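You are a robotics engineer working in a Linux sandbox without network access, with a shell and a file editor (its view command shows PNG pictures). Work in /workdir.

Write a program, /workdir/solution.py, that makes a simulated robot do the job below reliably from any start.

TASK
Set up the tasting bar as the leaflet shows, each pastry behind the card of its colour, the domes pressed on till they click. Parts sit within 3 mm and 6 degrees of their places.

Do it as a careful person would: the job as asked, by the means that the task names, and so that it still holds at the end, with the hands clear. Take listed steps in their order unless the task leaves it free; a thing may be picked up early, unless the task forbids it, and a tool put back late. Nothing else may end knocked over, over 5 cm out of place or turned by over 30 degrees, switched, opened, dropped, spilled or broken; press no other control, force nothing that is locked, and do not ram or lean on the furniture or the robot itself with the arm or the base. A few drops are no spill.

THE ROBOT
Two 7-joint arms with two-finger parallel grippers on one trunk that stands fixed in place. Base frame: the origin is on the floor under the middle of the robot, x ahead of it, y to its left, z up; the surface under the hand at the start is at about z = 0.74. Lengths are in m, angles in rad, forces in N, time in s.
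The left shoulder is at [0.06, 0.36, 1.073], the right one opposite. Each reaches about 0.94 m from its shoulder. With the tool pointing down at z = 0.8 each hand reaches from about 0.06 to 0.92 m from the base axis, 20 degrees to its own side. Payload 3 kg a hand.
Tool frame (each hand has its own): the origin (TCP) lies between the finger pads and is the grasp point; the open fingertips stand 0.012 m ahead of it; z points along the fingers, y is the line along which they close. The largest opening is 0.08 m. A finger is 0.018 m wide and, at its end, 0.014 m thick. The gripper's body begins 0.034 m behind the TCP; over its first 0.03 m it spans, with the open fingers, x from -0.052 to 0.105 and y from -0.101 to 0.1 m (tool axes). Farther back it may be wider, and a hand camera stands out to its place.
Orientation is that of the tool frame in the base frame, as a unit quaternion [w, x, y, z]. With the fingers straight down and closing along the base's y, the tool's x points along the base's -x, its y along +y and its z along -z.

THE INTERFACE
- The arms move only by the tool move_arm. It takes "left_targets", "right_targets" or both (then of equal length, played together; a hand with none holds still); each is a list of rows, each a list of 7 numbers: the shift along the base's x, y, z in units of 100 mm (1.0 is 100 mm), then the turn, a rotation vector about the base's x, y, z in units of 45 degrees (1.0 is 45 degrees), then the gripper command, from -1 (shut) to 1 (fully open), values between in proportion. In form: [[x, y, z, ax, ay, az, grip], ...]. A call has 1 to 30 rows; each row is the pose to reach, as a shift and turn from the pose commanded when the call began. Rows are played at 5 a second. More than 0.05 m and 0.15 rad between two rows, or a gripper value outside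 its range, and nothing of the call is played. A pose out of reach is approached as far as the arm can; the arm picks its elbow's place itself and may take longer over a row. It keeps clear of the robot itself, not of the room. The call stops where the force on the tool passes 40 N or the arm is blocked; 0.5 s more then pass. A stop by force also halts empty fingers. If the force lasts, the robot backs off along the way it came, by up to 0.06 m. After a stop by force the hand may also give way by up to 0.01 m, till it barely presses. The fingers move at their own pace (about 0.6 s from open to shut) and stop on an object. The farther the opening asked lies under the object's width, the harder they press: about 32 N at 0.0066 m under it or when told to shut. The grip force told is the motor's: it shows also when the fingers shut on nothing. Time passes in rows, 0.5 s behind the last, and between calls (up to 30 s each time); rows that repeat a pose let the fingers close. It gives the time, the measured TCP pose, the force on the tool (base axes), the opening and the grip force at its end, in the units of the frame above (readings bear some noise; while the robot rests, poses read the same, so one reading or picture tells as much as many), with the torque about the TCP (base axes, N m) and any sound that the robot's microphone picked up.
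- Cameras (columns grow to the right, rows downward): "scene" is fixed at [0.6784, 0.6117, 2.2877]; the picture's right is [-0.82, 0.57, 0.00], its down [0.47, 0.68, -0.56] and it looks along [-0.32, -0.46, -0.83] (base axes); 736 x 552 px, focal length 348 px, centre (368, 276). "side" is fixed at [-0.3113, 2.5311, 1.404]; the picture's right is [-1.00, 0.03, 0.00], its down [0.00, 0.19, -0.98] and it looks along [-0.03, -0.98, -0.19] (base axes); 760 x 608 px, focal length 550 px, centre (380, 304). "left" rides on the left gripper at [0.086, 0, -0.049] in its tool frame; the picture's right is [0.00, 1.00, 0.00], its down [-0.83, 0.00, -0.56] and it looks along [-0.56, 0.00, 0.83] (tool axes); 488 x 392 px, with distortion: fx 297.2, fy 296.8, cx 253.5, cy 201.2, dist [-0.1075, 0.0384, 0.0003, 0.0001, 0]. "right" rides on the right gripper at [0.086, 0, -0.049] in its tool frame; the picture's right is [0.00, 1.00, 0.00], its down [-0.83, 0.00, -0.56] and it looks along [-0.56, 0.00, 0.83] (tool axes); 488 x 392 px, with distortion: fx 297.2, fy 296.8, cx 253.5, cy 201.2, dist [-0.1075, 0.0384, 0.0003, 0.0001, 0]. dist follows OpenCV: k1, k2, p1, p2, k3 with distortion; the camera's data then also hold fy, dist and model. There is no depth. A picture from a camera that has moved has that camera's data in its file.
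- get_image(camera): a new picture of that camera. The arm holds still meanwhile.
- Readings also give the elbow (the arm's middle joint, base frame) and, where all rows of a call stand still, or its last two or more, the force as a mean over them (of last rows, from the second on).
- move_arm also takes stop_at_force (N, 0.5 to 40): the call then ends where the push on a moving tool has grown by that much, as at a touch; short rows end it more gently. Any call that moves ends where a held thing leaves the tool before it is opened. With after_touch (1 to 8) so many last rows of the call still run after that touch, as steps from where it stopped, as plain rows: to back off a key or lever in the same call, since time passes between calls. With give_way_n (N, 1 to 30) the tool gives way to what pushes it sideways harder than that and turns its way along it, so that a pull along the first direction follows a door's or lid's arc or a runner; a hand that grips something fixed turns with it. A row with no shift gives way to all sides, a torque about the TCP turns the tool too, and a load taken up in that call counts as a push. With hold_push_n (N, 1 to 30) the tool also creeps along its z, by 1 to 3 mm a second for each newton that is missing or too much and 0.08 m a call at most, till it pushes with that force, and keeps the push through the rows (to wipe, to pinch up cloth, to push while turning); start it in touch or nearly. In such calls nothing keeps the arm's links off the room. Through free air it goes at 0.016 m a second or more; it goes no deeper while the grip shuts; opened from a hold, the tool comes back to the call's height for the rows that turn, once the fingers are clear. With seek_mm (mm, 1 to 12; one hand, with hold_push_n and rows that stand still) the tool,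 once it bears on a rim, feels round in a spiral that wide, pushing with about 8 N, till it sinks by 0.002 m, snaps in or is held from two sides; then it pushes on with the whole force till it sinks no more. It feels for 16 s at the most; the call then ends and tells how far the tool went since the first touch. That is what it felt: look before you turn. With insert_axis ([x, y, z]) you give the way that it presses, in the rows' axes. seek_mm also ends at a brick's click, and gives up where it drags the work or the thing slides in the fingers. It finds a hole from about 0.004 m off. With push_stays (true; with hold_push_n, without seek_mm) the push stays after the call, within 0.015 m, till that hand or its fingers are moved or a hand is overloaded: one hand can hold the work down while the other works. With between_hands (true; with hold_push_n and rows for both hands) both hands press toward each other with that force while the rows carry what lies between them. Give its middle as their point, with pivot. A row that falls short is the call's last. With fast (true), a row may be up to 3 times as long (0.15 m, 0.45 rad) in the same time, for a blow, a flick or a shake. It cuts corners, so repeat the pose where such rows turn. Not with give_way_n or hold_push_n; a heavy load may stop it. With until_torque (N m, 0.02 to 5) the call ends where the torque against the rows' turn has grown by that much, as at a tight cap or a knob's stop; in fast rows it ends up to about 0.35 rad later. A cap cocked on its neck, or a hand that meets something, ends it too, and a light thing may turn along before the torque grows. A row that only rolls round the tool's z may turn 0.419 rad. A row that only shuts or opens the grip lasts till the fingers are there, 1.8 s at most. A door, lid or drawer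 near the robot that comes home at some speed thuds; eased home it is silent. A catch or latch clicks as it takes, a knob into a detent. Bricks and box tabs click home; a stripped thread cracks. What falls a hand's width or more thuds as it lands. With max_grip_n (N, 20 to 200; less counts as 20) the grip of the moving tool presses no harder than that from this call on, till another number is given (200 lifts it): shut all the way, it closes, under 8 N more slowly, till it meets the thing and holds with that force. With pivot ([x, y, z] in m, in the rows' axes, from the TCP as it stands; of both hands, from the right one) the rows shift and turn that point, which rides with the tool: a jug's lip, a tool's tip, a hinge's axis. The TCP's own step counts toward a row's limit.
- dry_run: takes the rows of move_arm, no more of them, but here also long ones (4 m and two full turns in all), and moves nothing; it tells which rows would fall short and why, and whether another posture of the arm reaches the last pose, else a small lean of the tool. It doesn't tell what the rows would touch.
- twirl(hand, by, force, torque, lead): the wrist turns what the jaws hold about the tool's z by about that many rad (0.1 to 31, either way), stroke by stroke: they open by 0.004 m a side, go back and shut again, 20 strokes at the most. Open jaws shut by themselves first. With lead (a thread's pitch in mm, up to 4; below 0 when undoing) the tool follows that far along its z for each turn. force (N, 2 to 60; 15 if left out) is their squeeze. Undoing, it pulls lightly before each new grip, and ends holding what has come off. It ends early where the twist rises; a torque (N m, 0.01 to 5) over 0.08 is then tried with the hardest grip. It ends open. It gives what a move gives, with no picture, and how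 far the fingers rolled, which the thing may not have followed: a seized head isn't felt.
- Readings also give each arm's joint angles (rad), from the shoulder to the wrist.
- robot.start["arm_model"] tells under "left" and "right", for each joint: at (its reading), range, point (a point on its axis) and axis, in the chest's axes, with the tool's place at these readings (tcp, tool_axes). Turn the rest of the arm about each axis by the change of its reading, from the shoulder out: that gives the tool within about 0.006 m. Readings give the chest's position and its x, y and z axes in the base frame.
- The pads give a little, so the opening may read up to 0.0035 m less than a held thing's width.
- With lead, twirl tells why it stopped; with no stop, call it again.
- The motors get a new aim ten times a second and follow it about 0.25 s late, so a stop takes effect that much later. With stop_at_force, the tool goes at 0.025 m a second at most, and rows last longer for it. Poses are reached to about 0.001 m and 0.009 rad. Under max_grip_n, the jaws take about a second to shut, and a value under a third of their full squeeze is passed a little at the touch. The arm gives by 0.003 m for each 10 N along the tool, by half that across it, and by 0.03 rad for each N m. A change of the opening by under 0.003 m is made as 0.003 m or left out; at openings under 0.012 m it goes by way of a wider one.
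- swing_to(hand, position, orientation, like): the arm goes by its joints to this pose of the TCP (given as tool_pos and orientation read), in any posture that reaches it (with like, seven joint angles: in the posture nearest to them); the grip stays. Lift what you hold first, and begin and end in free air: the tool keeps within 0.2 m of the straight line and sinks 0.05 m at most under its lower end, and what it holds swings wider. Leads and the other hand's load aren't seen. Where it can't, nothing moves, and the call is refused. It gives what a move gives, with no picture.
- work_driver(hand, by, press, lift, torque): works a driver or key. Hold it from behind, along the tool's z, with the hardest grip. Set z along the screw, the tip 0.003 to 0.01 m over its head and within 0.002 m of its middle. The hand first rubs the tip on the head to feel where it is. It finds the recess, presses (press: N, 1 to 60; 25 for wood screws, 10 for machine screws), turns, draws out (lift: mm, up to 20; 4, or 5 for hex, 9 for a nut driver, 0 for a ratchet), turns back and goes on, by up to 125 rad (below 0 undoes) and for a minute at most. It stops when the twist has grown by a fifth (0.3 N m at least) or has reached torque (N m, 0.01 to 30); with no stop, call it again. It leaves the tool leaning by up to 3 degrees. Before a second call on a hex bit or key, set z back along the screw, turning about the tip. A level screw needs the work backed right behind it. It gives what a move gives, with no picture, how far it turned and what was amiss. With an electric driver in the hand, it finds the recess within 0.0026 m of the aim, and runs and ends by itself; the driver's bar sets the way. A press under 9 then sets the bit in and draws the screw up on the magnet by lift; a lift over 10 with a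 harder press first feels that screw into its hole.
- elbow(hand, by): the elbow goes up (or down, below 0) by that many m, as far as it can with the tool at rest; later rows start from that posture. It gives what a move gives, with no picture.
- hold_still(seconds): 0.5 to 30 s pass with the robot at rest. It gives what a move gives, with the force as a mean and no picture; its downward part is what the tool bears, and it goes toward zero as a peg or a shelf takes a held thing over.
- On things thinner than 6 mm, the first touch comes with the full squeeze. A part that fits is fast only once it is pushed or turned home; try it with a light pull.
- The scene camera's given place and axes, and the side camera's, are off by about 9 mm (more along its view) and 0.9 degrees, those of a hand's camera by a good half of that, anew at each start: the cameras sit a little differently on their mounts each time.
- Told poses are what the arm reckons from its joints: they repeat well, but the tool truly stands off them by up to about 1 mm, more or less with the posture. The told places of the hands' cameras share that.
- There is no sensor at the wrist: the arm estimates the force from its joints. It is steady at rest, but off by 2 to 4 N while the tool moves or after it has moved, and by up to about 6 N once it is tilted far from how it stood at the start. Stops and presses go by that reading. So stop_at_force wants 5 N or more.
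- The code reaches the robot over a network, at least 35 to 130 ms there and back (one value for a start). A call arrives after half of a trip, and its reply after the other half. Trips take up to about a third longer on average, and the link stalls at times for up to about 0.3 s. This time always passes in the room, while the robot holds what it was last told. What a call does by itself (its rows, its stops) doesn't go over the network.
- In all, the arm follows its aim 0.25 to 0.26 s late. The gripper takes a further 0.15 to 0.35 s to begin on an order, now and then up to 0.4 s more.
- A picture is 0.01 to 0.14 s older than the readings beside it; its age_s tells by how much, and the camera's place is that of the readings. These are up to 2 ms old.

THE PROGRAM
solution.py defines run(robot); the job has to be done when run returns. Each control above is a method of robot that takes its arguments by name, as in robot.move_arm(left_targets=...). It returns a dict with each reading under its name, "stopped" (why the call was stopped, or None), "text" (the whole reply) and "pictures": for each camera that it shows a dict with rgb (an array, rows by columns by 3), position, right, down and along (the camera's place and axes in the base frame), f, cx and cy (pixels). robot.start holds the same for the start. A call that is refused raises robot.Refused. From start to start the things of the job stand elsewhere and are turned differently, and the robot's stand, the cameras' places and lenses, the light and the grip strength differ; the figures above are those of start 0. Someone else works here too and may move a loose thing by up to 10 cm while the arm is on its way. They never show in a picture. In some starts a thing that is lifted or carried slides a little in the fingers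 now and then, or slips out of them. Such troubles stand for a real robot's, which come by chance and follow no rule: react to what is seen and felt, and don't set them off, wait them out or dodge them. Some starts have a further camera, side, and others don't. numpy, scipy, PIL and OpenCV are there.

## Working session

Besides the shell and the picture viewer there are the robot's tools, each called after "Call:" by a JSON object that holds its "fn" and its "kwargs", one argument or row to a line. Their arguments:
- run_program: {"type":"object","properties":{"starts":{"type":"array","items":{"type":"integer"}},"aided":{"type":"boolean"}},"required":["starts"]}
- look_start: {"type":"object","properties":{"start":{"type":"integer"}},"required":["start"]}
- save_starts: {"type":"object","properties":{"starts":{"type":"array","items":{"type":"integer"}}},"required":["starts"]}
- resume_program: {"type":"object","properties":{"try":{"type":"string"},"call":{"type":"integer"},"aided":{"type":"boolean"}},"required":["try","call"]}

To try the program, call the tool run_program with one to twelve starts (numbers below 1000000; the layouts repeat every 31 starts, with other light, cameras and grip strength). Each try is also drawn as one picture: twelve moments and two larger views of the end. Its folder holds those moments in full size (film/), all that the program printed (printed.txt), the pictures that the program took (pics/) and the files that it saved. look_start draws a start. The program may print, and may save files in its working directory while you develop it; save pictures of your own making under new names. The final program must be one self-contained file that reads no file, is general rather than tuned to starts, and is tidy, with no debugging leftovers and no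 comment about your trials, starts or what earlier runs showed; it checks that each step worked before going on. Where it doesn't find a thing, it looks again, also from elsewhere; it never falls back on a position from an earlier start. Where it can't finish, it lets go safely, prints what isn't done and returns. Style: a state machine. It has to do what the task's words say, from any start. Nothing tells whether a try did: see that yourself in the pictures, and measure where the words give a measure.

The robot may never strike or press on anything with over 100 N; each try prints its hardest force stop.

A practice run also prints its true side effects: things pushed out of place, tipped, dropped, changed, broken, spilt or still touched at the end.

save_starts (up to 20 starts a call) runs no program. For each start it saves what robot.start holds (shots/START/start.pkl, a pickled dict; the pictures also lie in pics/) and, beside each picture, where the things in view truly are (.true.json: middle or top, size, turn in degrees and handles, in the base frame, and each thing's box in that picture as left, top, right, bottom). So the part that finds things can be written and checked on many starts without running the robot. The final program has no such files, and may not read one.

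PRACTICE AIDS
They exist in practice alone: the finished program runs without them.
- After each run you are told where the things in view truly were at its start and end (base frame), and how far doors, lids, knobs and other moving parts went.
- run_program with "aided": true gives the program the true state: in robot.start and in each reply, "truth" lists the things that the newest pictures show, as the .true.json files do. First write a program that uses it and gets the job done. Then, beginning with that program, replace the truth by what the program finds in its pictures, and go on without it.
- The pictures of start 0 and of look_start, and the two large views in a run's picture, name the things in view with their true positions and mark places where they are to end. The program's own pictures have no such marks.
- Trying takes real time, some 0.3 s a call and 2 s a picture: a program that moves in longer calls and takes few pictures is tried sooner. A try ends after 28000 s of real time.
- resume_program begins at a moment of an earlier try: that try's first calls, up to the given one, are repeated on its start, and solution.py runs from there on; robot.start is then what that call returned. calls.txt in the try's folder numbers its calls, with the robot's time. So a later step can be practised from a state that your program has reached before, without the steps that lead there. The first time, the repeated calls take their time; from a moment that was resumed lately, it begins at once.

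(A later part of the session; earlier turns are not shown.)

View /workdir/tmp/a.png

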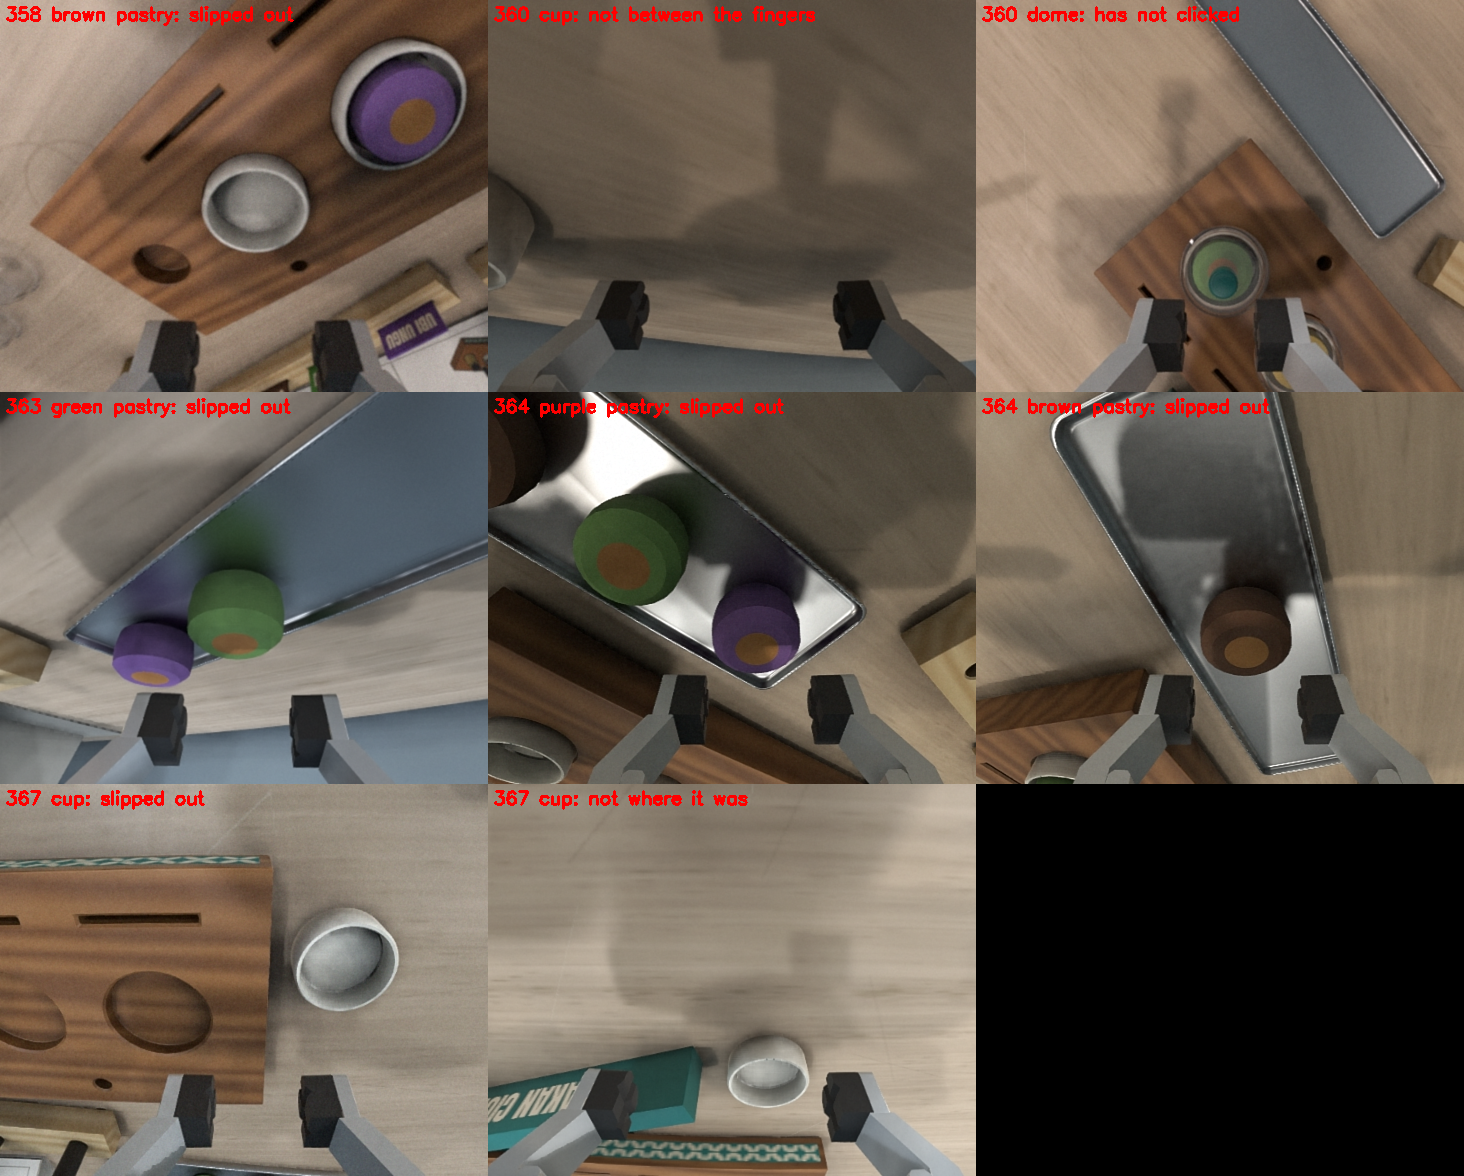

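```bash
cd /workdir; cmp solution.py runs/060_start367/solution.py && echo "identical to the file of the last 12 tries"; python3 -m py_compile solution.py && echo compiles; grep -cE "open\(|pickle|truth|imread|np\.load" solution.py; tail -4 solution.py
```

```text
identical to the file of the last 12 tries
compiles
0


def run(robot):
    Job(robot).run()
```

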